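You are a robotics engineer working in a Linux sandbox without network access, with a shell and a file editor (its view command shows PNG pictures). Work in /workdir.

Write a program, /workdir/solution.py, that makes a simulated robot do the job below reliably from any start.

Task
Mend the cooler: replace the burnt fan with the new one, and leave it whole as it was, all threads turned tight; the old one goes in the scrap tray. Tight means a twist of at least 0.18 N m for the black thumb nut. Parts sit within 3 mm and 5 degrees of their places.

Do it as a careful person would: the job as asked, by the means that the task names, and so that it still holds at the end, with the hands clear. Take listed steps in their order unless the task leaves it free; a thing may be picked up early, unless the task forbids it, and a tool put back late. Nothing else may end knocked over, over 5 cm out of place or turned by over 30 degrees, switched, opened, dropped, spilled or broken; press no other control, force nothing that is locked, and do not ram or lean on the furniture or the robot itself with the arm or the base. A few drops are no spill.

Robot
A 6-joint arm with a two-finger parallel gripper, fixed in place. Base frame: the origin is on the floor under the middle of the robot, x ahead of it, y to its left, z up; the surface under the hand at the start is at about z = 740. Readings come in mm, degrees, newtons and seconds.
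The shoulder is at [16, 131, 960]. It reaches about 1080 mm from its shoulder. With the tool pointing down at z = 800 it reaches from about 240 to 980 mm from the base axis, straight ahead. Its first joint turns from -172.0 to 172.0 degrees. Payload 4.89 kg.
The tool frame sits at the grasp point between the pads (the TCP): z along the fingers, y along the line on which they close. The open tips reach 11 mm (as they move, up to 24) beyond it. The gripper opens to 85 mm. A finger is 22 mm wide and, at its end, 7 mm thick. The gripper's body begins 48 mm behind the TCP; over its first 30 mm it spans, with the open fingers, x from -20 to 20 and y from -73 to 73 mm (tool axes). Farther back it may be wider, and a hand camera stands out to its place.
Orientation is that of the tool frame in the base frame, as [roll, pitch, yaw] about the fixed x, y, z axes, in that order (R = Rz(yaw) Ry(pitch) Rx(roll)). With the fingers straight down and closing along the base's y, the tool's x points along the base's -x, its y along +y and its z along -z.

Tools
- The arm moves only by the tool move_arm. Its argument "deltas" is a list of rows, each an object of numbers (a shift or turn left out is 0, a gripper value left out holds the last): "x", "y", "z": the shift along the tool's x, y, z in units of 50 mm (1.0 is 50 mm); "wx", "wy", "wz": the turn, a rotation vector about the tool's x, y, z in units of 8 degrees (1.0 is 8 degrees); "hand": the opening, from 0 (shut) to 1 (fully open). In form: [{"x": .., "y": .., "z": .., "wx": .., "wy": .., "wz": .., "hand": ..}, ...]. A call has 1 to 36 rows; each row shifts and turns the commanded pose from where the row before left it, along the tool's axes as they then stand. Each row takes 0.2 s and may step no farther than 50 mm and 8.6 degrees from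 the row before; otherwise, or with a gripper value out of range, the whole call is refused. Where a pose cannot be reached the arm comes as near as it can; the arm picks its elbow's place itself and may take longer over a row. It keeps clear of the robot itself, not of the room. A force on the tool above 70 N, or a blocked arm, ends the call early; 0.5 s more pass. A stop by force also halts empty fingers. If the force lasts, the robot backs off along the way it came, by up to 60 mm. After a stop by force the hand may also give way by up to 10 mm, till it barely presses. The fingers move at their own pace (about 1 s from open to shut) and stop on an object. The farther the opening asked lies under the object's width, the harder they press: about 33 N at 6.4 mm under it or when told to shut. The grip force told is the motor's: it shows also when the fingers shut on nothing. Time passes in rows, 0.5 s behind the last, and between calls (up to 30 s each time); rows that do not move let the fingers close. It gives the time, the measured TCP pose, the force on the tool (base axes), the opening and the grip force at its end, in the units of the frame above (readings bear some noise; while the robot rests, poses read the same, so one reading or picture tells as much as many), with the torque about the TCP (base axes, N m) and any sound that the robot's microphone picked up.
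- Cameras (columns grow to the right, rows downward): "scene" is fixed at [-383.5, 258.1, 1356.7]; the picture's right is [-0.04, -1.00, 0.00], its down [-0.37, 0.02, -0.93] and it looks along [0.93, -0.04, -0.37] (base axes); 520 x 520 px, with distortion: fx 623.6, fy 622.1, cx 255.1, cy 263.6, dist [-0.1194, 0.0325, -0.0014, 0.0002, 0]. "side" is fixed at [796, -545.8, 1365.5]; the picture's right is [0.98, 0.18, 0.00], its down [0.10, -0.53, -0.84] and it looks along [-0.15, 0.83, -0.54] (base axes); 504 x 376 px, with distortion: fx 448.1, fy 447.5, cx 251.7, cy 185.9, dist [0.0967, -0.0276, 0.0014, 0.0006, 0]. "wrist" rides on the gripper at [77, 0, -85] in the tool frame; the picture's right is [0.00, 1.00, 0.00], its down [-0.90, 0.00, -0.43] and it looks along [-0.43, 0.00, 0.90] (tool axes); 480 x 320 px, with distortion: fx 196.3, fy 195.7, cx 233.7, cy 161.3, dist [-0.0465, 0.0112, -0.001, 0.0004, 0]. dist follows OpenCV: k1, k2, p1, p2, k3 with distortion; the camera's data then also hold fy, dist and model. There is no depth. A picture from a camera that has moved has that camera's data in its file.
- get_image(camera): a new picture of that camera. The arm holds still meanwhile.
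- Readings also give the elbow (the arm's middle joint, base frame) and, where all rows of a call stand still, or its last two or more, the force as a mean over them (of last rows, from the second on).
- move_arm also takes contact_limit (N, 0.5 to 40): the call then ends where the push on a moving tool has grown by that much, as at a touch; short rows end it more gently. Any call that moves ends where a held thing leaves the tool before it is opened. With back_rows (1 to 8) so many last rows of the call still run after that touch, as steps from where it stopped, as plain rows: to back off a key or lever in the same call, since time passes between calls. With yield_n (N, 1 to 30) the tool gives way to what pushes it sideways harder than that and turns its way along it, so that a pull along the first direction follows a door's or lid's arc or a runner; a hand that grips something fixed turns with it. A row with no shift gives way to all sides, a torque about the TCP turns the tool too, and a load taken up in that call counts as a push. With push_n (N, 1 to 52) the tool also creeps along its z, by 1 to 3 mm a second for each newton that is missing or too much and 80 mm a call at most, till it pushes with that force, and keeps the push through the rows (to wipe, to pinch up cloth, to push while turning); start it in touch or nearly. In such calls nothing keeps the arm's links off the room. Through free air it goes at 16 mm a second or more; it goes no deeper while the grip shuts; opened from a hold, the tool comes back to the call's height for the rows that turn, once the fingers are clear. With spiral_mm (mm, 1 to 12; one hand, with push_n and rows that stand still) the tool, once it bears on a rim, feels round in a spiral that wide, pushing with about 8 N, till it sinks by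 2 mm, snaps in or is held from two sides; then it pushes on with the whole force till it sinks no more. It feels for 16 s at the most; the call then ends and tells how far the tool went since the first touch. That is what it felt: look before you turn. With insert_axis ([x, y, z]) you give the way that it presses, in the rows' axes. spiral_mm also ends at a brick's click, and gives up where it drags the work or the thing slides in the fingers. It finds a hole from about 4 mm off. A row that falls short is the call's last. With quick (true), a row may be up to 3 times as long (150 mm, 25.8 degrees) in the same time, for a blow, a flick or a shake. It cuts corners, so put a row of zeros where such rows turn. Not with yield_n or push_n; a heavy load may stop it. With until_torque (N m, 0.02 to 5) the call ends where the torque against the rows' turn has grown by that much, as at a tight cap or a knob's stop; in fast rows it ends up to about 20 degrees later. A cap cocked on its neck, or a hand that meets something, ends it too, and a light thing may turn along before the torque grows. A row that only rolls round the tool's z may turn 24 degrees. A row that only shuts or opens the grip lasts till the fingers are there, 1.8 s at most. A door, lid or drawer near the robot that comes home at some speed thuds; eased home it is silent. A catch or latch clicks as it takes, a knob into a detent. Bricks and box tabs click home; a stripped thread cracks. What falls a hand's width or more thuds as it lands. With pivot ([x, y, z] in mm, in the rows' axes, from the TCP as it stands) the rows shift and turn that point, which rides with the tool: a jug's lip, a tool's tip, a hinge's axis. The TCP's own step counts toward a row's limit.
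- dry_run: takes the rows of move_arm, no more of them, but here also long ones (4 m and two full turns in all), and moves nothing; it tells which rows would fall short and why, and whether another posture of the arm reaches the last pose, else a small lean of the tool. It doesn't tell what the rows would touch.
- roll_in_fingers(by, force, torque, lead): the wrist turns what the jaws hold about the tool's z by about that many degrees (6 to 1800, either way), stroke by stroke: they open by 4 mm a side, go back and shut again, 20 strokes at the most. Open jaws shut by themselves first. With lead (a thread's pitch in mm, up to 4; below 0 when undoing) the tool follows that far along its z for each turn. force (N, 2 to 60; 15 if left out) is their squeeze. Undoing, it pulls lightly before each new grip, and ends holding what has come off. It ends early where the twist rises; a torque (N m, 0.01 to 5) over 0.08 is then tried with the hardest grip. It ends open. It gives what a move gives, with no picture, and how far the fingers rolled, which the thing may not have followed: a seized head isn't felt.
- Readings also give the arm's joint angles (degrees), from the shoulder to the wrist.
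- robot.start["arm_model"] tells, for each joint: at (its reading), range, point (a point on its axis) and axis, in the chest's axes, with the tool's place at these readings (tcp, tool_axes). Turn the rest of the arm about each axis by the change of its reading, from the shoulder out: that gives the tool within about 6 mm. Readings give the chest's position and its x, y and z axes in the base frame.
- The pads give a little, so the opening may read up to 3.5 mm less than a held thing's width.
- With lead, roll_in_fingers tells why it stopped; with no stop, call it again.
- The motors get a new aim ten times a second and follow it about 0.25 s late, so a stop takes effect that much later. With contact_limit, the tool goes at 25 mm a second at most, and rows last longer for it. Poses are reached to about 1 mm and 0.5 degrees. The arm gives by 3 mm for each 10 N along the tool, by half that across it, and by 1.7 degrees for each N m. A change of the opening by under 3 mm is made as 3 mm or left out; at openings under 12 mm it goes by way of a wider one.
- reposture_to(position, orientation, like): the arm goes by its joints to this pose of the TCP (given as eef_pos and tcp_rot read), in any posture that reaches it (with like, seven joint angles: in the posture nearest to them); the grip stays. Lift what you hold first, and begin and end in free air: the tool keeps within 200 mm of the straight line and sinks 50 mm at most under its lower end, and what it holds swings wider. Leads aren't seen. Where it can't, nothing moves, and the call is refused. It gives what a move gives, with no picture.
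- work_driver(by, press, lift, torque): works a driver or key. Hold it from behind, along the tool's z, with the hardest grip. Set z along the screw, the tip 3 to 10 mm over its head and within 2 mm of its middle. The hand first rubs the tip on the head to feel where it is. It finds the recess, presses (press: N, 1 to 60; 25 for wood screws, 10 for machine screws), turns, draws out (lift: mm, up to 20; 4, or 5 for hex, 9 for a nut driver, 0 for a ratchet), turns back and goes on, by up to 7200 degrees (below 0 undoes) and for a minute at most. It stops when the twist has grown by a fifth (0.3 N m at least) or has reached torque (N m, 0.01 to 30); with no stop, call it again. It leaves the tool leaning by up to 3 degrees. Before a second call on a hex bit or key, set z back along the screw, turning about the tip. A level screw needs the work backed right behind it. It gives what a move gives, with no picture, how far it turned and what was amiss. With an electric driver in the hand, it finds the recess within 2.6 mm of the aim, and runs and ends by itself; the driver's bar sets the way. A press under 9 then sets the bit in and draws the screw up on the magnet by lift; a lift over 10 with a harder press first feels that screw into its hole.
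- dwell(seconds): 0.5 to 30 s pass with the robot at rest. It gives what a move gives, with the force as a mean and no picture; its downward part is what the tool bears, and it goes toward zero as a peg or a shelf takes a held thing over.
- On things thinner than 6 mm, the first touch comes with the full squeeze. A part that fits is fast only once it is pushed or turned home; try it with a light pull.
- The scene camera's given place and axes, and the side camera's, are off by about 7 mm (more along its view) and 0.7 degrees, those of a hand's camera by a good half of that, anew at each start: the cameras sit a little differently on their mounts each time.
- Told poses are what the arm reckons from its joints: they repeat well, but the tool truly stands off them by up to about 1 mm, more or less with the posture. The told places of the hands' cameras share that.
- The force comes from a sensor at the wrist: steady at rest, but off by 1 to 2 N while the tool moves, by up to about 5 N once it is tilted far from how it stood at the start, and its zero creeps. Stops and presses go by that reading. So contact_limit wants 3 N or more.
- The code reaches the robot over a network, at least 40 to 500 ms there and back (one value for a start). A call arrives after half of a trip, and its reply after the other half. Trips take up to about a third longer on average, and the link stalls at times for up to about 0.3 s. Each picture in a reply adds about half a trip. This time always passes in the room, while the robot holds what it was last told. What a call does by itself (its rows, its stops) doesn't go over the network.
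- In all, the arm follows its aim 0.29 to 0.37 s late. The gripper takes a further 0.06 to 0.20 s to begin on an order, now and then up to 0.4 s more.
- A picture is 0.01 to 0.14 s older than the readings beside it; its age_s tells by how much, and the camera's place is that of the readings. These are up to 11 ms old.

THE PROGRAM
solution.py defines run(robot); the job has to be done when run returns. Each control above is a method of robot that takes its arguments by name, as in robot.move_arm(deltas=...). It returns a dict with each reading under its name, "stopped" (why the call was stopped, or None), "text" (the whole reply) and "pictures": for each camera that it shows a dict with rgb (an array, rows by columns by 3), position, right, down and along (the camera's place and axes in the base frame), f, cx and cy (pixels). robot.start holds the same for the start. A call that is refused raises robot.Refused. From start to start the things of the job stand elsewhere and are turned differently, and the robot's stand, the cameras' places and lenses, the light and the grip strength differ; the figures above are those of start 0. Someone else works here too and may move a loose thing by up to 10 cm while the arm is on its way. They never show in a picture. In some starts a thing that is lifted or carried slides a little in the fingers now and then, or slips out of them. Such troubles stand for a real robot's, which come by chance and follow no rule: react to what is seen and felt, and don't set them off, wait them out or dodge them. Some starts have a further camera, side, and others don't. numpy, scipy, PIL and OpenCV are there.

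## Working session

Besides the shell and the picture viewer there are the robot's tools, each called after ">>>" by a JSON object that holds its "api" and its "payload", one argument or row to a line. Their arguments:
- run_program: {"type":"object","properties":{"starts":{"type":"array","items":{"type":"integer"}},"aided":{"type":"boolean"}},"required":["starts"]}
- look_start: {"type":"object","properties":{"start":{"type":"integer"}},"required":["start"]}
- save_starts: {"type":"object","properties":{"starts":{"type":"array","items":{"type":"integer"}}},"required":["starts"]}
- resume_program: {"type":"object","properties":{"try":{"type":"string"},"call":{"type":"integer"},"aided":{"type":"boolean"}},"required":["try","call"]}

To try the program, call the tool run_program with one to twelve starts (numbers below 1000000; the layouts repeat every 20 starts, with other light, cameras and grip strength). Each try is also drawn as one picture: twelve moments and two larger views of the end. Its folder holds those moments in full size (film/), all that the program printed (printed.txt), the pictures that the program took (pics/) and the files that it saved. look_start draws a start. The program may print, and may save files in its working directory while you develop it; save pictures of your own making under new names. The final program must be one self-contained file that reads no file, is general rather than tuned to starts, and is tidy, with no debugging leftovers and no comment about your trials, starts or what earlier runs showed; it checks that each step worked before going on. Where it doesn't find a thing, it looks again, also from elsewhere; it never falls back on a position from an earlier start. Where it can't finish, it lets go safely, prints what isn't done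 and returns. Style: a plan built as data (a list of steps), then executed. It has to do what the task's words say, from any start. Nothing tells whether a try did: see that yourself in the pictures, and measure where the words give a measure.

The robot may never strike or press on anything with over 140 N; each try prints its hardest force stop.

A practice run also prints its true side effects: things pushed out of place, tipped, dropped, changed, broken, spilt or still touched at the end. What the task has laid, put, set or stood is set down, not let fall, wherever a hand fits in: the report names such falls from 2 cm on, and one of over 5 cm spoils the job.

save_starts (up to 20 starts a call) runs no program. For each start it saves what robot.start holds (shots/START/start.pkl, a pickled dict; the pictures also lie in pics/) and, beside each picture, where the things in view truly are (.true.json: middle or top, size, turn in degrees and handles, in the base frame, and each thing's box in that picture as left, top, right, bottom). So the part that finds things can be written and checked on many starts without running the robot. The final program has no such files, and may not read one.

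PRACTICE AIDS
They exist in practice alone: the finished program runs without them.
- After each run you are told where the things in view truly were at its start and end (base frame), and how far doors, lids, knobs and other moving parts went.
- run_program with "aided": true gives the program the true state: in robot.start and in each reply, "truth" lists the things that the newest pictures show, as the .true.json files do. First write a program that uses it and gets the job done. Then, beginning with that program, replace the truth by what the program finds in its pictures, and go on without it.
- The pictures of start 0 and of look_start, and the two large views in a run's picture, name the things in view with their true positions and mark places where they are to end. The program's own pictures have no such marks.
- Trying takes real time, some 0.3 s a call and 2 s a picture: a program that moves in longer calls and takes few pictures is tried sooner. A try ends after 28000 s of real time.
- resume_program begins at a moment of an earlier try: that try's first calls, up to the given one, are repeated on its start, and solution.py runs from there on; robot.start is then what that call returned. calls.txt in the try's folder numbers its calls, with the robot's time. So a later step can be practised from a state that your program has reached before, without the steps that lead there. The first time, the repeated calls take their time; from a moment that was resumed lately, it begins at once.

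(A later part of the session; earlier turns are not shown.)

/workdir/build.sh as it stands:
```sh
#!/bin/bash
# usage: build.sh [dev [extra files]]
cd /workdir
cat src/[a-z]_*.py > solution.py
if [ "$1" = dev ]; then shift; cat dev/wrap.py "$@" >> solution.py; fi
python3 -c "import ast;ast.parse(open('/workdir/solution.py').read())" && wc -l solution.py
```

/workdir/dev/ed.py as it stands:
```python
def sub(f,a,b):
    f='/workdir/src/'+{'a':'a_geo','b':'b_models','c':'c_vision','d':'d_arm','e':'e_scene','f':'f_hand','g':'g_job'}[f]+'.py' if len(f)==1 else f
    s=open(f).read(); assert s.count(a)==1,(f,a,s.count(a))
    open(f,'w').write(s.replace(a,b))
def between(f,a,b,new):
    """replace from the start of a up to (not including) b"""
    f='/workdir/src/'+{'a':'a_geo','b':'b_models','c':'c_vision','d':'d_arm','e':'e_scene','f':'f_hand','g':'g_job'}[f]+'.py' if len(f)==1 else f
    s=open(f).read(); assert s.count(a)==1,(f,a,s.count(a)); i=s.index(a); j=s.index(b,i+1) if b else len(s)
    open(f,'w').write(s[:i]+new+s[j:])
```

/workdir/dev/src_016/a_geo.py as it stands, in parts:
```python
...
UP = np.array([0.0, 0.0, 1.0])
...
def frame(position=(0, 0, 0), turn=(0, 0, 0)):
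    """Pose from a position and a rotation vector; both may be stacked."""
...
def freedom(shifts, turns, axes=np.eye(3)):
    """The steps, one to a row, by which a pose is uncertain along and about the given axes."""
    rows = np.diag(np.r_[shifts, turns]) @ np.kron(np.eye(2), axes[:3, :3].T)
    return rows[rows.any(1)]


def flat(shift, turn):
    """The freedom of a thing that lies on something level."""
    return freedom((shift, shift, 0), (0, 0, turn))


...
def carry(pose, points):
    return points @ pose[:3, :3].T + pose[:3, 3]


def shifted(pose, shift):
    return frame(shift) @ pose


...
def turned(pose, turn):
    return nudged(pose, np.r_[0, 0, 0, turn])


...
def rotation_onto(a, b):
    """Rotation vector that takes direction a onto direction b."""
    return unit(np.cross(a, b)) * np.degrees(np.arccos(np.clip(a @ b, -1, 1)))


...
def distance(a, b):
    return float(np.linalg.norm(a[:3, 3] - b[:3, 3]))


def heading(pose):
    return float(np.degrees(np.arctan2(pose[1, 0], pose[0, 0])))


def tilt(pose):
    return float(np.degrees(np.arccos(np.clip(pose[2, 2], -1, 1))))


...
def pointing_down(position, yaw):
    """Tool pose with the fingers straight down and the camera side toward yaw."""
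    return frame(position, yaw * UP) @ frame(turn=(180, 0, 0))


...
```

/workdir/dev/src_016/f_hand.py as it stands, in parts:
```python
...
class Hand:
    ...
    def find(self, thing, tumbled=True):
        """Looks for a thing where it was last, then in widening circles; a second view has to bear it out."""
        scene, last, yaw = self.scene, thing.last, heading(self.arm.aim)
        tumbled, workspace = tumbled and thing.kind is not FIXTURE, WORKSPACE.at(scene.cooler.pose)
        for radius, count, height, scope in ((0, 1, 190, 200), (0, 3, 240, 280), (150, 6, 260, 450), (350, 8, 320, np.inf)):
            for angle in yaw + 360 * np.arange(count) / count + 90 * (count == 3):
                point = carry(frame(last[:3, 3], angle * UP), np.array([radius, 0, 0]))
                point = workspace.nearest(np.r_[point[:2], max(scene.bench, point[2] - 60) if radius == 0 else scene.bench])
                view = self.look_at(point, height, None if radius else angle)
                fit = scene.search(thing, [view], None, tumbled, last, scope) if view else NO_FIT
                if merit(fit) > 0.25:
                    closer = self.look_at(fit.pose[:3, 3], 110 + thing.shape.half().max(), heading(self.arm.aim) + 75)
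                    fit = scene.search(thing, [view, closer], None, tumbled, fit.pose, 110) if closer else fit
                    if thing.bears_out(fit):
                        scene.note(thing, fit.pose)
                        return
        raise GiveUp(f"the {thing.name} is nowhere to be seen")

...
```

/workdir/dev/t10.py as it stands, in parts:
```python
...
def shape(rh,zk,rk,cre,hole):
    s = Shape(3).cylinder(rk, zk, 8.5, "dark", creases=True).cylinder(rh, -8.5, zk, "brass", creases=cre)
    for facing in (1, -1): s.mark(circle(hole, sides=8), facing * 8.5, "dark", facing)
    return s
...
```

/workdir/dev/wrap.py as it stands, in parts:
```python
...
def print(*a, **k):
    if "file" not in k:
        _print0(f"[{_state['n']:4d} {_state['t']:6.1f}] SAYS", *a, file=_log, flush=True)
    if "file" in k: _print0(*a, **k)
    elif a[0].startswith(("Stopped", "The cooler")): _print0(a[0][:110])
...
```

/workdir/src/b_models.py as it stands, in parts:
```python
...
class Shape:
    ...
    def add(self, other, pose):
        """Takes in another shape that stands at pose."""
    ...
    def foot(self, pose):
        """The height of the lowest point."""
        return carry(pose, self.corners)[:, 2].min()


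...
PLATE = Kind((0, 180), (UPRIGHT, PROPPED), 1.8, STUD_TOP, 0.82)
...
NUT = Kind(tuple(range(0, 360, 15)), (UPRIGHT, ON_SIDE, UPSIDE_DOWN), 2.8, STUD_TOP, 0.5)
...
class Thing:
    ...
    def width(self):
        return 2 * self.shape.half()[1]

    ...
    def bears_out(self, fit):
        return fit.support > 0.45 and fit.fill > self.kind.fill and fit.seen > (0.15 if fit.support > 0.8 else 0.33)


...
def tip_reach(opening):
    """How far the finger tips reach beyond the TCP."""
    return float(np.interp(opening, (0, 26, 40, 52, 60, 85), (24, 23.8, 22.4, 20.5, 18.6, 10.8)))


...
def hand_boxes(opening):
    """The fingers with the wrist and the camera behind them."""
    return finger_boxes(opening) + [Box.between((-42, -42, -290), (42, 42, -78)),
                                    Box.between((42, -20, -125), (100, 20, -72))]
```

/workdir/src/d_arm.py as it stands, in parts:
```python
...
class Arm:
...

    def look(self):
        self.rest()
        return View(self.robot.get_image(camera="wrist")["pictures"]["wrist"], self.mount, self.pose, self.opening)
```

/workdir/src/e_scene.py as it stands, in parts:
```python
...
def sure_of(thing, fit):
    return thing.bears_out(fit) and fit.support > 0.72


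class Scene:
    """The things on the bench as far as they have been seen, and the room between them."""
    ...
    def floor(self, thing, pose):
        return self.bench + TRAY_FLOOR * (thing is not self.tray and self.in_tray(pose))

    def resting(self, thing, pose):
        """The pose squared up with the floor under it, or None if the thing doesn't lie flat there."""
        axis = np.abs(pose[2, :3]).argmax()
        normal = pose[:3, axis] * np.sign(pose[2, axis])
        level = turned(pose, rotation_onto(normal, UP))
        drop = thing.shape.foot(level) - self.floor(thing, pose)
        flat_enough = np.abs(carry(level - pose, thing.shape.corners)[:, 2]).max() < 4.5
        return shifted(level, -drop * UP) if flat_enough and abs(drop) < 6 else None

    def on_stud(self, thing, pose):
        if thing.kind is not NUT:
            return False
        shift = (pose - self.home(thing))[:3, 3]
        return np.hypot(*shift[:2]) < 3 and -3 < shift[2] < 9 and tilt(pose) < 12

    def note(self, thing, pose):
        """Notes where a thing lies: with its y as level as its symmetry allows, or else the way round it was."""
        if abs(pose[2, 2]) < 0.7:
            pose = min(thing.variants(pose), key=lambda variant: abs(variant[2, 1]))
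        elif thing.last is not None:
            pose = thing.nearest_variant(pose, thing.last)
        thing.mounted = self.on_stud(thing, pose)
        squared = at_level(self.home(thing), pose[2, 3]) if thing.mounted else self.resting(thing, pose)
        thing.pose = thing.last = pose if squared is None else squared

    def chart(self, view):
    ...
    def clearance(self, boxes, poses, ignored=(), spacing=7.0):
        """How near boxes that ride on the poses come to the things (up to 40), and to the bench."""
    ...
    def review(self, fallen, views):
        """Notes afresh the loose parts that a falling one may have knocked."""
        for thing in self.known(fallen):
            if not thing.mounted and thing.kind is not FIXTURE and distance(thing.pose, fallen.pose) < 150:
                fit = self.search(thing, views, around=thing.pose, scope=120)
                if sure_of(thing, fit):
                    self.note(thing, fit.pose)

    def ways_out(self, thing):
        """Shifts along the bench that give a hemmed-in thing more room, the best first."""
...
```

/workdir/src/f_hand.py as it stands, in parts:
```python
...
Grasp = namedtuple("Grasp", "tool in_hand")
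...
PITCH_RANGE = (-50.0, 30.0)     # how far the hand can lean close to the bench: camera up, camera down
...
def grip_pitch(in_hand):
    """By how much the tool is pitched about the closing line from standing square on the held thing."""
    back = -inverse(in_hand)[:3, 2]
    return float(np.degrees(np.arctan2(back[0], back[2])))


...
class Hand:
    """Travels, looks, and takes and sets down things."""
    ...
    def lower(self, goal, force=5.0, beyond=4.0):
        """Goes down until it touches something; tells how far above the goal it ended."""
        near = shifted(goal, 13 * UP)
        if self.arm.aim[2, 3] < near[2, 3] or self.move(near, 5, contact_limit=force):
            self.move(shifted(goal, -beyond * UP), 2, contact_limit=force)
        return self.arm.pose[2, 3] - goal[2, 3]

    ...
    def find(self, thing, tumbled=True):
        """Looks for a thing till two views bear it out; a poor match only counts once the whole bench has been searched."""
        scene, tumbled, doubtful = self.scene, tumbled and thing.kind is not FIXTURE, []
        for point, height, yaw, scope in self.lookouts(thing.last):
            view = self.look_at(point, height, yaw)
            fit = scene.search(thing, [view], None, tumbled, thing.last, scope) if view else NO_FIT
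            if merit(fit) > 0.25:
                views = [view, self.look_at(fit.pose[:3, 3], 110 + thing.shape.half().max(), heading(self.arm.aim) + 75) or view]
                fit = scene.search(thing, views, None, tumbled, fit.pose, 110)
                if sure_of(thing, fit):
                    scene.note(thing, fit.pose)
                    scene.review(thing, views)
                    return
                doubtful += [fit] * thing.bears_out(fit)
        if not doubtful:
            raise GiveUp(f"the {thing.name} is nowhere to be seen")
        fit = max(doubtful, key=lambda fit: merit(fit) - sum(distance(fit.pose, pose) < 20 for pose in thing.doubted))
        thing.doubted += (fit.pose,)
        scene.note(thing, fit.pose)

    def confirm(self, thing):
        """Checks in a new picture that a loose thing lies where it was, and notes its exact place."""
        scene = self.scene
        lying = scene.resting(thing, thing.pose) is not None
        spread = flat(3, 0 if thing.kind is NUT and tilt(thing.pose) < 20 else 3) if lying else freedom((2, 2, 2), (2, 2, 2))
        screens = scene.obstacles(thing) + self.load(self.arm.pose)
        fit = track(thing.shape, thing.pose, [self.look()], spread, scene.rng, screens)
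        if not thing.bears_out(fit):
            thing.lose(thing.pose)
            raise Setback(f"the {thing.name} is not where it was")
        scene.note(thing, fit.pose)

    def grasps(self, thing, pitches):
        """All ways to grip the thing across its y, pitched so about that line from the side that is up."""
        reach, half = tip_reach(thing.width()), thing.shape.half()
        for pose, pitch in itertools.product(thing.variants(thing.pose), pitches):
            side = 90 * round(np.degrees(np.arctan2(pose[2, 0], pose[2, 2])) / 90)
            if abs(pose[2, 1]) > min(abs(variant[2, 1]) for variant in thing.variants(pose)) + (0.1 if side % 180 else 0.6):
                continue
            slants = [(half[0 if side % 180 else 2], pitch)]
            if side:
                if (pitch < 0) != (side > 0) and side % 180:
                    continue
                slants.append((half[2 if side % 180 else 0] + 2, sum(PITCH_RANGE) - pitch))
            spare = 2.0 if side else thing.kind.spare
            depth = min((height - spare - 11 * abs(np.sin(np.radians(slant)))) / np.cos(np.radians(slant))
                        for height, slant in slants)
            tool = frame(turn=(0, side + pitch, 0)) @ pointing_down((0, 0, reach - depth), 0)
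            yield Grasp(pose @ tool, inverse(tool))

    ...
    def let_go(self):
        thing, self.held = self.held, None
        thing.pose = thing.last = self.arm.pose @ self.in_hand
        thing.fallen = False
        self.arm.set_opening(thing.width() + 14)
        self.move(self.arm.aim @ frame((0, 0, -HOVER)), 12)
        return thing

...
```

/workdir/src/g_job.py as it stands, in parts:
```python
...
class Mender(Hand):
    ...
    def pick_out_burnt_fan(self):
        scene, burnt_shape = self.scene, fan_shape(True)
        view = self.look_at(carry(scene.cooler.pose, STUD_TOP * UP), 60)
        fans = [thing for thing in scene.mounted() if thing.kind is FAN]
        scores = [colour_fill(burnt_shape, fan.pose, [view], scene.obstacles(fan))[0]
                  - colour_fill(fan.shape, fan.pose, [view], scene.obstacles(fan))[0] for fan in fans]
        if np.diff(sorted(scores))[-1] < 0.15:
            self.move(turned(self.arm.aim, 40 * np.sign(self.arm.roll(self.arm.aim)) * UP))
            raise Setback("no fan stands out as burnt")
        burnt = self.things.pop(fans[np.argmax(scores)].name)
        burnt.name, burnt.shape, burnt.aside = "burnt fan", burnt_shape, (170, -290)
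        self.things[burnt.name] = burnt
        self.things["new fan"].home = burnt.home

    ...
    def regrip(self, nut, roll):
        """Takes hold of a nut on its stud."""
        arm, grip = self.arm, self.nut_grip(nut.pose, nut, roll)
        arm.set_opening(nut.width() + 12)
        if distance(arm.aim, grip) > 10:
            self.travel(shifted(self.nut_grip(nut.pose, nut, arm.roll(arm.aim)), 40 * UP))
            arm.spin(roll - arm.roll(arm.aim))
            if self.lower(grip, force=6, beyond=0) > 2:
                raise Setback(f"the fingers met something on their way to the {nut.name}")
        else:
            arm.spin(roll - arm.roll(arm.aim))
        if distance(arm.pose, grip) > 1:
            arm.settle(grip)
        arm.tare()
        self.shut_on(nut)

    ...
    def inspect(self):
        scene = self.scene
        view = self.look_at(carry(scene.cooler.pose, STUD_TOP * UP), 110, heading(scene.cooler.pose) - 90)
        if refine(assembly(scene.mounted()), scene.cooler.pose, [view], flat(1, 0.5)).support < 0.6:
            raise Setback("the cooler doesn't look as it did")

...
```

```bash
cd /workdir; cat > /tmp/e.py <<'E'
exec(open('/workdir/dev/ed.py').read())
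sub('f','''                doubtful += [fit] * thing.bears_out(fit)
        if not doubtful:
''','''                if thing.bears_out(fit):
                    doubtful.append(fit)
        if not doubtful or len(thing.doubted) == 3:
''')
sub('f','''                if sure_of(thing, fit):
                    scene.note(thing, fit.pose)
''','''                if sure_of(thing, fit):
                    thing.doubted = ()
                    scene.note(thing, fit.pose)
''')
sub('f','''        thing.fallen = False
''','''        thing.fallen, thing.berth, thing.doubted = False, Thing.berth, ()
''')
sub('f','''                    thing.doubted = ()
''','')
sub('b','Box.between((-42, -42, -290), (42, 42, -78))','Box.between((-45, -45, -290), (45, 45, -76))')
sub('d','''    def look(self):
        self.rest()
''','''    def look(self):
        self.rest()
        if distance(self.aim, self.pose) > 2.2:
            self.aim = self.pose
''')
sub('g','if self.lower(grip, force=6, beyond=0) > 2:','if self.lower(grip, force=6, beyond=0) > 6:')
between('e','    def resting(self','    def on_stud','''    def resting(self, thing, pose):
        """The pose squared up with the floor under it, or None if the thing doesn't lie flat there."""
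        axis = np.abs(pose[2, :3]).argmax()
        normal = pose[:3, axis] * np.sign(pose[2, axis])
        level = turned(pose, rotation_onto(normal, UP))
        drop = thing.shape.foot(level) - self.floor(thing, pose)
        squared = shifted(level, -drop * UP)
        if abs(drop) > 6 or np.abs(carry(level - pose, thing.shape.corners)[:, 2]).max() > 4.5:
            return None
        propped = thing.kind is PLATE and self.clearance(thing.shape.boxes, [shifted(squared, 3 * UP)], [thing])[0] < -1
        return None if propped else squared

''')
sub('e','''        thing.pose = thing.last = pose if squared is None else squared
''','''        sunk = max(0, self.floor(thing, pose) - thing.shape.foot(pose))
        thing.pose = thing.last = shifted(pose, sunk * UP) if squared is None else squared
''')
sub('f','''        lying = scene.resting(thing, thing.pose) is not None
        spread = flat(3, 0 if thing.kind is NUT and tilt(thing.pose) < 20 else 3) if lying else freedom((2, 2, 2), (2, 2, 2))
''','''        if scene.resting(thing, thing.pose) is None:
            grounded = thing.kind is not PLATE and thing.shape.foot(thing.pose) < scene.floor(thing, thing.pose) + 1
            spread = freedom((2, 2, 0.3 if grounded else 2), (2, 2, 2))
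        else:
            spread = flat(3, 0 if thing.kind is NUT and abs(thing.pose[2, 2]) > 0.9 else 3)
''')
between('f','''            spare = 2.0 if side else''','''            yield Grasp(pose @ tool''','''            heights, slants = np.transpose(slants)
            sines, spare = np.sin(np.radians(slants)), 2.0 if side else thing.kind.spare
            depths = {offset: ((heights - spare - 11 * np.abs(sines) - offset * sines) / np.cos(np.radians(slants))).min()
                      for offset in (0, -2.5, 2.5, -5, 5)}
            offset = max(depths, key=lambda offset: depths[offset] - 0.4 * abs(offset))
            tool = frame(turn=(0, side + pitch, 0)) @ pointing_down((offset, 0, reach - depths[offset]), 0)
''')
sub('g','''STUD_TOP * UP), 60)
''','''STUD_TOP * UP), 60) or self.look()
''')
sub('g','''110, heading(scene.cooler.pose) - 90)
''','''110, heading(scene.cooler.pose) - 90) or self.look()
''')
E
python3 /tmp/e.py; ./build.sh dev; cat > /tmp/t.py <<'E'
import sys; sys.argv=['x']; __name__='m'
exec(open('/workdir/dev/ts.py').read())
sc=Scene(); h=Hand.__new__(Hand); h.scene=sc
for name in ('left nut','new fan','grille'):
  th=sc.things[name]
  for rest in ((0,0,0),(0,42,0),(0,90,0),(0,180,0)):
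    if name=='grille' and rest[1]: continue
    p=frame(turn=rest); th.pose=shifted(p,-th.shape.foot(p)*UP)
    seen=set()
    for pitches in ([(0,),(-10,10),(-32,)] if tilt(p)<45 else [PITCH_RANGE,(-35,15)]):
      for g in h.grasps(th,pitches):
        tip=carry(g.tool,np.array([[-11,0,tip_reach(th.width())],[11,0,tip_reach(th.width())]]))
        k=(round(180-tilt(g.tool)),round(grip_pitch(g.in_hand)),tuple(g.in_hand[:3,3].round(1).tolist()),round(float(tip[:,2].min()),1))
        seen.add(k)
    print(name,rest,sorted(seen)[:8])
E
python3 /tmp/t.py
```

```text
1943 solution.py
left nut (0, 0, 0) [(0, 0, (0.0, -0.0, 18.1), 2.8), (10, -10, (0.0, -0.0, 20.0), 2.8), (10, 10, (-0.0, -0.0, 20.0), 2.8), (32, -32, (-5.0, -0.0, 20.8), 2.8)]
left nut (0, 42, 0) [(10, -32, (-5.0, -0.0, 20.8), 5.4), (13, -32, (-5.0, -0.0, 20.8), 5.8), (20, -32, (-5.0, -0.0, 20.8), 6.8), (28, -32, (-5.0, -0.0, 20.8), 8.4), (32, -10, (0.0, -0.0, 20.0), 2.1), (32, -10, (0.0, -0.0, 20.0), 2.3), (32, 10, (-0.0, -0.0, 20.0), 2.1), (32, 10, (-0.0, -0.0, 20.0), 2.3)]
left nut (0, 90, 0) [(15, -75, (-5.0, -0.0, 17.6), 2.7), (30, -60, (-2.5, -0.0, 20.7), 3.4), (35, 55, (0.0, -0.0, 18.3), 2.0), (50, 40, (-0.0, -0.0, 20.3), 2.1)]
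left nut (0, 180, 0) [(15, -165, (0.0, -0.0, 20.0), 2.0), (30, -150, (2.5, -0.0, 21.2), 2.0), (35, 145, (-5.0, -0.0, 20.1), 2.0), (50, 130, (-5.0, -0.0, 20.8), 2.0)]
new fan (0, 0, 0) [(0, 0, (0.0, -0.0, 15.4), 7.0), (10, -10, (0.0, -0.0, 17.2), 7.0), (10, 10, (-0.0, -0.0, 17.2), 7.0), (32, -32, (-5.0, -0.0, 17.9), 7.0)]
new fan (0, 42, 0) [(10, -32, (-5.0, -0.0, 17.9), 16.6), (32, -10, (0.0, -0.0, 17.2), 13.6), (32, 10, (-0.0, -0.0, 17.2), 13.6), (42, 0, (0.0, -0.0, 15.4), 11.2), (52, -10, (0.0, -0.0, 17.2), 11.9), (52, 10, (-0.0, -0.0, 17.2), 11.9), (74, -32, (-5.0, -0.0, 17.9), 16.8)]
new fan (0, 90, 0) [(15, -75, (-5.0, -0.0, 9.5), 3.4), (30, -60, (-2.5, -0.0, 10.7), 3.2), (35, 55, (0.0, -0.0, 10.9), 4.2), (50, 40, (2.5, -0.0, 11.1), 2.4)]
new fan (0, 180, 0) [(15, -165, (-0.0, -0.0, 12.9), 2.0), (30, -150, (5.0, -0.0, 12.0), 2.0), (35, 145, (-5.0, -0.0, 12.0), 2.0), (50, 130, (-5.0, -0.0, 10.9), 2.0)]
grille (0, 0, 0) [(0, 0, (0.0, -0.0, 17.8), 1.8), (10, -10, (-0.0, -0.0, 19.7), 1.8), (10, 10, (0.0, -0.0, 19.7), 1.8), (32, -32, (-5.0, -0.0, 21.1), 1.8)]
```

>>> {"api": "run_program", "payload": {
  "starts": [60,61,62,63,64,65,66,67,68,69,70,71]
}}

```text
start 60: the program ran to its end; ended at 922 s after 584 calls; force stops 0; side effects: none; picture: runs/020_start60/film.png
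truly, at the start (base frame, mm): fan middle [591.0, 300.0, 800.0], turned -45.0 degrees; fan middle [828.0, 138.0, 754.0], turned 33.0 degrees; fan middle [653.0, 238.0, 800.0], turned -45.0 degrees; blue fan frame middle [622.0, 269.0, 819.0], turned -45.0 degrees; yellow filter cassette middle [622.0, 269.0, 830.0], turned -45.0 degrees; fan grille middle [622.0, 269.0, 840.0], turned -45.0 degrees; black thumb nut middle [564.0, 327.0, 853.0], turned -45.0 degrees; black thumb nut middle [680.0, 211.0, 853.0], turned -45.0 degrees; burnt fan middle [622.0, 269.0, 800.0], turned -45.0 degrees; scrap tray top [887.0, 32.0, 744.0], turned -45.0 degrees
truly, at the end (base frame, mm): fan middle [591.0, 300.0, 800.0], turned -45.0 degrees; fan middle [622.0, 269.0, 800.0], turned 45.0 degrees; fan middle [653.0, 238.0, 800.0], turned -45.0 degrees; blue fan frame middle [623.0, 269.0, 819.0], turned -45.0 degrees; yellow filter cassette middle [623.0, 269.0, 830.0], turned -45.0 degrees; fan grille middle [623.0, 269.0, 840.0], turned -45.0 degrees; black thumb nut middle [564.0, 327.0, 854.0], turned 111.0 degrees; black thumb nut middle [680.0, 211.0, 853.0], turned -27.0 degrees; burnt fan middle [888.0, 30.0, 758.0], turned -45.0 degrees; scrap tray top [887.0, 32.0, 744.0], turned -45.0 degrees; leaflet middle [878.0, 343.0, 873.0], turned -42.0 degrees
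The cooler is mended.
t=921.6 calls=584

start 61: the program ran to its end; ended at 970 s after 567 calls; force stops 0; side effects: none; picture: runs/020_start61/film.png
truly, at the start (base frame, mm): fan middle [630.0, -106.0, 800.0], turned -90.0 degrees; fan middle [644.0, -332.0, 754.0], turned -99.0 degrees; fan middle [630.0, -194.0, 800.0], turned -90.0 degrees; blue fan frame middle [630.0, -150.0, 819.0], turned -90.0 degrees; yellow filter cassette middle [630.0, -150.0, 830.0], turned -90.0 degrees; fan grille middle [630.0, -150.0, 840.0], turned -90.0 degrees; black thumb nut middle [630.0, -68.0, 853.0], turned -90.0 degrees; black thumb nut middle [630.0, -232.0, 853.0], turned -90.0 degrees; burnt fan middle [630.0, -150.0, 800.0], turned -90.0 degrees; scrap tray top [702.0, -451.0, 744.0], turned 106.0 degrees
truly, at the end (base frame, mm): fan middle [630.0, -106.0, 800.0], turned -90.0 degrees; fan middle [630.0, -150.0, 800.0], turned -90.0 degrees; fan middle [630.0, -194.0, 800.0], turned -90.0 degrees; blue fan frame middle [630.0, -150.0, 819.0], turned -91.0 degrees; yellow filter cassette middle [631.0, -150.0, 830.0], turned -90.0 degrees; fan grille middle [630.0, -150.0, 840.0], turned -90.0 degrees; black thumb nut middle [630.0, -68.0, 854.0], turned 87.0 degrees; black thumb nut middle [630.0, -232.0, 853.0], turned -96.0 degrees; burnt fan middle [701.0, -452.0, 758.0], turned -75.0 degrees; scrap tray top [702.0, -451.0, 744.0], turned 106.0 degrees; leaflet middle [876.0, -125.0, 873.0], turned -85.0 degrees; scrap tray middle [702.0, -451.0, 755.0], turned 106.0 degrees
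The cooler is mended.
t=969.9 calls=567

start 62: the program ran to its end; ended at 1098 s after 566 calls; force stops 0; side effects: none; picture: runs/020_start62/film.png
truly, at the start (base frame, mm): fan middle [580.0, -256.0, 800.0], turned -90.0 degrees; fan middle [699.0, -542.0, 754.0], turned 65.0 degrees; fan middle [580.0, -344.0, 800.0], turned -90.0 degrees; blue fan frame middle [580.0, -300.0, 819.0], turned -90.0 degrees; yellow filter cassette middle [580.0, -300.0, 830.0], turned -90.0 degrees; fan grille middle [580.0, -300.0, 840.0], turned -90.0 degrees; black thumb nut middle [580.0, -218.0, 853.0], turned -90.0 degrees; black thumb nut middle [580.0, -382.0, 853.0], turned -90.0 degrees; burnt fan middle [580.0, -300.0, 800.0], turned -90.0 degrees; scrap tray top [600.0, -655.0, 744.0], turned -90.0 degrees
truly, at the end (base frame, mm): fan middle [580.0, -256.0, 800.0], turned -90.0 degrees; fan middle [580.0, -300.0, 800.0], turned 90.0 degrees; fan middle [580.0, -344.0, 800.0], turned -90.0 degrees; blue fan frame middle [581.0, -300.0, 819.0], turned -90.0 degrees; yellow filter cassette middle [581.0, -301.0, 830.0], turned -90.0 degrees; fan grille middle [581.0, -300.0, 840.0], turned -90.0 degrees; black thumb nut middle [580.0, -218.0, 854.0], turned -61.0 degrees; black thumb nut middle [580.0, -382.0, 853.0], turned -114.0 degrees; burnt fan middle [603.0, -653.0, 758.0], turned -90.0 degrees; scrap tray top [600.0, -655.0, 744.0], turned -90.0 degrees; leaflet middle [857.0, -298.0, 873.0], turned -89.0 degrees
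The cooler is mended.
t=1097.8 calls=566

start 63: the program ran to its end; ended at 1267 s after 651 calls; force stops 0; side effects: none; picture: runs/020_start63/film.png
truly, at the start (base frame, mm): fan middle [680.0, -256.0, 800.0], turned -90.0 degrees; fan middle [514.0, -345.0, 754.0], turned -131.0 degrees; fan middle [680.0, -344.0, 800.0], turned -90.0 degrees; blue fan frame middle [680.0, -300.0, 819.0], turned -90.0 degrees; yellow filter cassette middle [680.0, -300.0, 830.0], turned -90.0 degrees; fan grille middle [680.0, -300.0, 840.0], turned -90.0 degrees; black thumb nut middle [680.0, -218.0, 853.0], turned -90.0 degrees; black thumb nut middle [680.0, -382.0, 853.0], turned -90.0 degrees; burnt fan middle [680.0, -300.0, 800.0], turned -90.0 degrees; scrap tray top [741.0, -543.0, 744.0], turned -178.0 degrees
truly, at the end (base frame, mm): fan middle [680.0, -256.0, 800.0], turned -90.0 degrees; fan middle [681.0, -299.0, 800.0], turned -90.0 degrees; fan middle [680.0, -344.0, 800.0], turned -90.0 degrees; blue fan frame middle [681.0, -300.0, 819.0], turned -90.0 degrees; yellow filter cassette middle [680.0, -300.0, 830.0], turned -90.0 degrees; fan grille middle [680.0, -300.0, 840.0], turned -90.0 degrees; black thumb nut middle [680.0, -218.0, 854.0], turned -72.0 degrees; black thumb nut middle [680.0, -382.0, 853.0], turned -97.0 degrees; burnt fan middle [742.0, -543.0, 758.0], turned -88.0 degrees; scrap tray top [741.0, -543.0, 744.0], turned -178.0 degrees; leaflet middle [961.0, -297.0, 873.0], turned -89.0 degrees; scrap tray middle [741.0, -543.0, 755.0], turned -178.0 degrees
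The cooler is mended.
t=1267.3 calls=651

start 64: the program ran to its end; ended at 1177 s after 582 calls; force stops 0; side effects: none; picture: runs/020_start64/film.png
truly, at the start (base frame, mm): fan middle [730.0, -206.0, 800.0], turned -90.0 degrees; fan middle [639.0, -323.0, 754.0], turned 135.0 degrees; fan middle [730.0, -294.0, 800.0], turned -90.0 degrees; blue fan frame middle [730.0, -250.0, 819.0], turned -90.0 degrees; yellow filter cassette middle [730.0, -250.0, 830.0], turned -90.0 degrees; fan grille middle [730.0, -250.0, 840.0], turned -90.0 degrees; black thumb nut middle [730.0, -168.0, 853.0], turned -90.0 degrees; black thumb nut middle [730.0, -332.0, 853.0], turned -90.0 degrees; burnt fan middle [730.0, -250.0, 800.0], turned -90.0 degrees; scrap tray top [784.0, -483.0, 744.0], turned -81.0 degrees; scrap tray middle [784.0, -483.0, 755.0], turned -81.0 degrees
truly, at the end (base frame, mm): fan middle [730.0, -206.0, 800.0], turned -90.0 degrees; fan middle [730.0, -250.0, 800.0], turned 180.0 degrees; fan middle [730.0, -294.0, 800.0], turned -90.0 degrees; blue fan frame middle [731.0, -250.0, 819.0], turned -90.0 degrees; yellow filter cassette middle [730.0, -250.0, 830.0], turned -90.0 degrees; fan grille middle [731.0, -251.0, 840.0], turned -90.0 degrees; black thumb nut middle [730.0, -168.0, 854.0], turned -12.0 degrees; black thumb nut middle [730.0, -332.0, 853.0], turned -103.0 degrees; burnt fan middle [783.0, -485.0, 758.0], turned -81.0 degrees; scrap tray top [784.0, -483.0, 744.0], turned -81.0 degrees; leaflet middle [1006.0, -233.0, 873.0], turned -89.0 degrees; scrap tray middle [784.0, -483.0, 755.0], turned -81.0 degrees
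The cooler is mended.
t=1176.7 calls=582

start 65: the program ran to its end; ended at 855 s after 545 calls; force stops 0; side effects: none; picture: runs/020_start65/film.png
truly, at the start (base frame, mm): fan middle [591.0, 300.0, 800.0], turned -45.0 degrees; fan middle [856.0, 163.0, 754.0], turned 23.0 degrees; fan middle [653.0, 238.0, 800.0], turned -45.0 degrees; blue fan frame middle [622.0, 269.0, 819.0], turned -45.0 degrees; yellow filter cassette middle [622.0, 269.0, 830.0], turned -45.0 degrees; fan grille middle [622.0, 269.0, 840.0], turned -45.0 degrees; black thumb nut middle [564.0, 327.0, 853.0], turned -45.0 degrees; black thumb nut middle [680.0, 211.0, 853.0], turned -45.0 degrees; burnt fan middle [622.0, 269.0, 800.0], turned -45.0 degrees; scrap tray top [887.0, 32.0, 744.0], turned -45.0 degrees; leaflet middle [815.0, 425.0, 873.0], turned -44.0 degrees
truly, at the end (base frame, mm): fan middle [591.0, 300.0, 800.0], turned -45.0 degrees; fan middle [622.0, 269.0, 800.0], turned 45.0 degrees; fan middle [653.0, 238.0, 800.0], turned -45.0 degrees; blue fan frame middle [623.0, 269.0, 819.0], turned -45.0 degrees; yellow filter cassette middle [623.0, 269.0, 830.0], turned -45.0 degrees; fan grille middle [623.0, 269.0, 840.0], turned -45.0 degrees; black thumb nut middle [564.0, 327.0, 853.0], turned 103.0 degrees; black thumb nut middle [680.0, 211.0, 853.0], turned -31.0 degrees; burnt fan middle [889.0, 32.0, 758.0], turned -45.0 degrees; scrap tray top [887.0, 32.0, 744.0], turned -45.0 degrees; leaflet middle [815.0, 425.0, 873.0], turned -44.0 degrees
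The cooler is mended.
t=855.3 calls=545

start 66: the program ran to its end; ended at 894 s after 574 calls; force stops 0; side effects: none; picture: runs/020_start66/film.png
truly, at the start (base frame, mm): fan middle [780.0, -256.0, 800.0], turned -90.0 degrees; fan middle [866.0, -466.0, 754.0], turned 158.0 degrees; fan middle [780.0, -344.0, 800.0], turned -90.0 degrees; blue fan frame middle [780.0, -300.0, 819.0], turned -90.0 degrees; yellow filter cassette middle [780.0, -300.0, 830.0], turned -90.0 degrees; fan grille middle [780.0, -300.0, 840.0], turned -90.0 degrees; black thumb nut middle [780.0, -218.0, 853.0], turned -90.0 degrees; black thumb nut middle [780.0, -382.0, 853.0], turned -90.0 degrees; burnt fan middle [780.0, -300.0, 800.0], turned -90.0 degrees; scrap tray top [800.0, -655.0, 744.0], turned -90.0 degrees
truly, at the end (base frame, mm): fan middle [780.0, -256.0, 800.0], turned -90.0 degrees; fan middle [780.0, -300.0, 800.0], turned -90.0 degrees; fan middle [780.0, -344.0, 800.0], turned -90.0 degrees; blue fan frame middle [781.0, -300.0, 819.0], turned -90.0 degrees; yellow filter cassette middle [780.0, -301.0, 830.0], turned -90.0 degrees; fan grille middle [780.0, -301.0, 840.0], turned -90.0 degrees; black thumb nut middle [780.0, -218.0, 854.0], turned 137.0 degrees; black thumb nut middle [780.0, -382.0, 853.0], turned -124.0 degrees; burnt fan middle [797.0, -630.0, 758.0], turned -90.0 degrees; scrap tray top [800.0, -655.0, 744.0], turned -90.0 degrees; leaflet middle [1037.0, -284.0, 873.0], turned -97.0 degrees
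The cooler is mended.
t=893.8 calls=574

start 67: the program ran to its end; ended at 873 s after 547 calls; force stops 0; side effects: none; picture: runs/020_start67/film.png
truly, at the start (base frame, mm): fan middle [780.0, -256.0, 800.0], turned -90.0 degrees; fan middle [655.0, -356.0, 754.0], turned -51.0 degrees; fan middle [780.0, -344.0, 800.0], turned -90.0 degrees; blue fan frame middle [780.0, -300.0, 819.0], turned -90.0 degrees; yellow filter cassette middle [780.0, -300.0, 830.0], turned -90.0 degrees; fan grille middle [780.0, -300.0, 840.0], turned -90.0 degrees; black thumb nut middle [780.0, -218.0, 853.0], turned -90.0 degrees; black thumb nut middle [780.0, -382.0, 853.0], turned -90.0 degrees; burnt fan middle [780.0, -300.0, 800.0], turned -90.0 degrees; scrap tray top [765.0, -503.0, 744.0], turned -14.0 degrees
truly, at the end (base frame, mm): fan middle [780.0, -256.0, 800.0], turned -90.0 degrees; fan middle [780.0, -300.0, 800.0], turned 0.0 degrees; fan middle [780.0, -344.0, 800.0], turned -90.0 degrees; blue fan frame middle [781.0, -300.0, 819.0], turned -90.0 degrees; yellow filter cassette middle [780.0, -300.0, 830.0], turned -90.0 degrees; fan grille middle [780.0, -300.0, 840.0], turned -90.0 degrees; black thumb nut middle [780.0, -218.0, 854.0], turned 125.0 degrees; black thumb nut middle [780.0, -382.0, 853.0], turned -95.0 degrees; burnt fan middle [764.0, -504.0, 758.0], turned -106.0 degrees; scrap tray top [765.0, -503.0, 744.0], turned -14.0 degrees; leaflet middle [987.0, -233.0, 873.0], turned -95.0 degrees; scrap tray middle [765.0, -503.0, 755.0], turned -14.0 degrees
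The cooler is mended.
t=872.7 calls=547

start 68: the program ran to its end; ended at 902 s after 567 calls; force stops 0; side effects: none; picture: runs/020_start68/film.png
truly, at the start (base frame, mm): fan middle [680.0, -256.0, 800.0], turned -90.0 degrees; fan middle [601.0, -528.0, 754.0], turned 81.0 degrees; fan middle [680.0, -344.0, 800.0], turned -90.0 degrees; blue fan frame middle [680.0, -300.0, 819.0], turned -90.0 degrees; yellow filter cassette middle [680.0, -300.0, 830.0], turned -90.0 degrees; fan grille middle [680.0, -300.0, 840.0], turned -90.0 degrees; black thumb nut middle [680.0, -218.0, 853.0], turned -90.0 degrees; black thumb nut middle [680.0, -382.0, 853.0], turned -90.0 degrees; burnt fan middle [680.0, -300.0, 800.0], turned -90.0 degrees; scrap tray top [734.0, -592.0, 744.0], turned 166.0 degrees
truly, at the end (base frame, mm): fan middle [680.0, -256.0, 800.0], turned -90.0 degrees; fan middle [680.0, -300.0, 800.0], turned 90.0 degrees; fan middle [680.0, -344.0, 800.0], turned -90.0 degrees; blue fan frame middle [680.0, -300.0, 819.0], turned -90.0 degrees; yellow filter cassette middle [681.0, -300.0, 830.0], turned -90.0 degrees; fan grille middle [681.0, -300.0, 840.0], turned -90.0 degrees; black thumb nut middle [680.0, -218.0, 854.0], turned 136.0 degrees; black thumb nut middle [680.0, -382.0, 853.0], turned -108.0 degrees; burnt fan middle [735.0, -593.0, 758.0], turned -104.0 degrees; scrap tray top [734.0, -592.0, 744.0], turned 166.0 degrees; leaflet middle [860.0, -219.0, 873.0], turned -81.0 degrees; scrap tray middle [734.0, -592.0, 755.0], turned 166.0 degrees
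The cooler is mended.
t=902.3 calls=567

start 69: the program ran to its end; ended at 847 s after 556 calls; force stops 0; side effects: none; picture: runs/020_start69/film.png
truly, at the start (base frame, mm): fan middle [680.0, -156.0, 800.0], turned -90.0 degrees; fan middle [754.0, -398.0, 754.0], turned -169.0 degrees; fan middle [680.0, -244.0, 800.0], turned -90.0 degrees; blue fan frame middle [680.0, -200.0, 819.0], turned -90.0 degrees; yellow filter cassette middle [680.0, -200.0, 830.0], turned -90.0 degrees; fan grille middle [680.0, -200.0, 840.0], turned -90.0 degrees; black thumb nut middle [680.0, -118.0, 853.0], turned -90.0 degrees; black thumb nut middle [680.0, -282.0, 853.0], turned -90.0 degrees; burnt fan middle [680.0, -200.0, 800.0], turned -90.0 degrees; scrap tray top [700.0, -555.0, 744.0], turned -90.0 degrees
truly, at the end (base frame, mm): fan middle [680.0, -156.0, 800.0], turned -90.0 degrees; fan middle [681.0, -200.0, 800.0], turned 180.0 degrees; fan middle [680.0, -244.0, 800.0], turned -90.0 degrees; blue fan frame middle [680.0, -200.0, 819.0], turned -90.0 degrees; yellow filter cassette middle [681.0, -200.0, 830.0], turned -90.0 degrees; fan grille middle [680.0, -201.0, 840.0], turned -90.0 degrees; black thumb nut middle [680.0, -118.0, 854.0], turned 96.0 degrees; black thumb nut middle [680.0, -282.0, 853.0], turned -106.0 degrees; burnt fan middle [699.0, -556.0, 758.0], turned -91.0 degrees; scrap tray top [700.0, -555.0, 744.0], turned -90.0 degrees; leaflet middle [918.0, -290.0, 873.0], turned -86.0 degrees
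The cooler is mended.
t=847.1 calls=556

start 70: the program ran to its end; ended at 966 s after 564 calls; force stops 0; side effects: none; picture: runs/020_start70/film.png
truly, at the start (base frame, mm): fan middle [746.0, -192.0, 754.0], turned 38.0 degrees; blue fan frame middle [630.0, -150.0, 819.0], turned -90.0 degrees; yellow filter cassette middle [630.0, -150.0, 830.0], turned -90.0 degrees; fan grille middle [630.0, -150.0, 840.0], turned -90.0 degrees; black thumb nut middle [630.0, -68.0, 853.0], turned -90.0 degrees; black thumb nut middle [630.0, -232.0, 853.0], turned -90.0 degrees; scrap tray top [658.0, -457.0, 744.0], turned -107.0 degrees; leaflet middle [895.0, -140.0, 873.0], turned -90.0 degrees
truly, at the end (base frame, mm): fan middle [630.0, -150.0, 800.0], turned 0.0 degrees; blue fan frame middle [630.0, -150.0, 819.0], turned -90.0 degrees; yellow filter cassette middle [630.0, -150.0, 830.0], turned -90.0 degrees; fan grille middle [630.0, -151.0, 840.0], turned -90.0 degrees; black thumb nut middle [630.0, -68.0, 854.0], turned 83.0 degrees; black thumb nut middle [630.0, -232.0, 853.0], turned -96.0 degrees; burnt fan middle [658.0, -459.0, 758.0], turned -107.0 degrees; scrap tray top [658.0, -457.0, 744.0], turned -107.0 degrees; leaflet middle [895.0, -140.0, 873.0], turned -90.0 degrees; scrap tray middle [658.0, -457.0, 755.0], turned -107.0 degrees
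The cooler is mended.
t=965.7 calls=564

start 71: the program ran to its end; ended at 1112 s after 612 calls; force stops 0; side effects: none; picture: runs/020_start71/film.png
truly, at the start (base frame, mm): fan middle [591.0, 300.0, 800.0], turned -45.0 degrees; fan middle [850.0, 137.0, 754.0], turned -144.0 degrees; fan middle [653.0, 238.0, 800.0], turned -45.0 degrees; blue fan frame middle [622.0, 269.0, 819.0], turned -45.0 degrees; yellow filter cassette middle [622.0, 269.0, 830.0], turned -45.0 degrees; fan grille middle [622.0, 269.0, 840.0], turned -45.0 degrees; black thumb nut middle [564.0, 327.0, 853.0], turned -45.0 degrees; black thumb nut middle [680.0, 211.0, 853.0], turned -45.0 degrees; burnt fan middle [622.0, 269.0, 800.0], turned -45.0 degrees; scrap tray top [887.0, 32.0, 744.0], turned -45.0 degrees
truly, at the end (base frame, mm): fan middle [591.0, 300.0, 800.0], turned -45.0 degrees; fan middle [622.0, 268.0, 800.0], turned -135.0 degrees; fan middle [653.0, 238.0, 800.0], turned -45.0 degrees; blue fan frame middle [623.0, 269.0, 819.0], turned -45.0 degrees; yellow filter cassette middle [623.0, 269.0, 830.0], turned -45.0 degrees; fan grille middle [622.0, 269.0, 840.0], turned -45.0 degrees; black thumb nut middle [564.0, 327.0, 854.0], turned -59.0 degrees; black thumb nut middle [680.0, 211.0, 853.0], turned -47.0 degrees; burnt fan middle [890.0, 33.0, 758.0], turned -45.0 degrees; scrap tray top [887.0, 32.0, 744.0], turned -45.0 degrees; leaflet middle [851.0, 386.0, 873.0], turned -47.0 degrees
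The cooler is mended.
t=1112.2 calls=612
```

```bash
cd /workdir; cat dev/turns.py; python3 dev/turns.py runs/020_*; for d in runs/020_*; do echo == $d $(grep -E "SAYS" $d/log.txt | sed 's/.*SAYS //; s/^[a-z ,]*: //' | cut -c1-60 | tr '\n' '|'); done
```

```text
import re,sys
for d in sys.argv[1:]:
    step='';tot={};j=None;w=85;snug={}
    for l in open(d+'/log.txt'):
        m=re.search(r'STEP (.*?) cpu',l)
        if m: step=m.group(1)
        m=re.search(r' w([\d.]+) j(-?[\d.]+)',l)
        if not m: continue
        w2,j2=float(m.group(1)),float(m.group(2))
        side='left' if 'left' in step else 'right' if 'right' in step else None
        if side and 'take off' not in step and w<28 and w2<28 and "'wz'" in l and "'x'" not in l and 'hand' not in l:
            tot[side]=tot.get(side,0)+j2-j
            if 'torque grew' in l: snug.setdefault(side,round(tot[side]/360,2))
        w,j=w2,j2
    print(d,snug,{k:round(v/360,2) for k,v in tot.items()})
runs/020_start60 {'right': 6.2, 'left': 5.78} {'left': 5.93, 'right': 6.34}
runs/020_start61 {'right': 6.23, 'left': 5.68} {'left': 5.91, 'right': 6.51}
runs/020_start62 {'right': 6.22, 'left': 5.69} {'left': 5.91, 'right': 6.39}
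runs/020_start63 {'right': 6.24, 'left': 5.72} {'left': 5.87, 'right': 6.47}
runs/020_start64 {'right': 6.23, 'left': 5.71} {'left': 5.95, 'right': 6.4}
runs/020_start65 {'right': 6.26, 'left': 5.78} {'left': 5.95, 'right': 6.4}
runs/020_start66 {'right': 6.27, 'left': 5.64} {'left': 5.84, 'right': 6.43}
runs/020_start67 {'right': 6.26, 'left': 5.71} {'left': 5.94, 'right': 6.4}
runs/020_start68 {'right': 6.26, 'left': 5.67} {'left': 5.86, 'right': 6.56}
runs/020_start69 {'right': 6.25, 'left': 5.7} {'left': 5.9, 'right': 6.45}
runs/020_start70 {'right': 6.23, 'left': 5.72} {'left': 5.96, 'right': 6.38}
runs/020_start71 {'right': 6.27, 'left': 5.65} {'left': 6.03, 'right': 6.38}
== runs/020_start60 The cooler is mended.|
== runs/020_start61 The cooler is mended.|
== runs/020_start62 the grille slipped from the fingers|The cooler is mended.|
== runs/020_start63 the frame slipped from the fingers|the grille slipped from the fingers|the fingers met something on their way to the grille|the grille is not where it was|The cooler is mended.|
== runs/020_start64 the left nut slipped from the fingers|The cooler is mended.|
== runs/020_start65 The cooler is mended.|
== runs/020_start66 The cooler is mended.|
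== runs/020_start67 The cooler is mended.|
== runs/020_start68 The cooler is mended.|
== runs/020_start69 The cooler is mended.|
== runs/020_start70 The cooler is mended.|
== runs/020_start71 the frame slipped from the fingers|the grille slipped from the fingers|The cooler is mended.|
```

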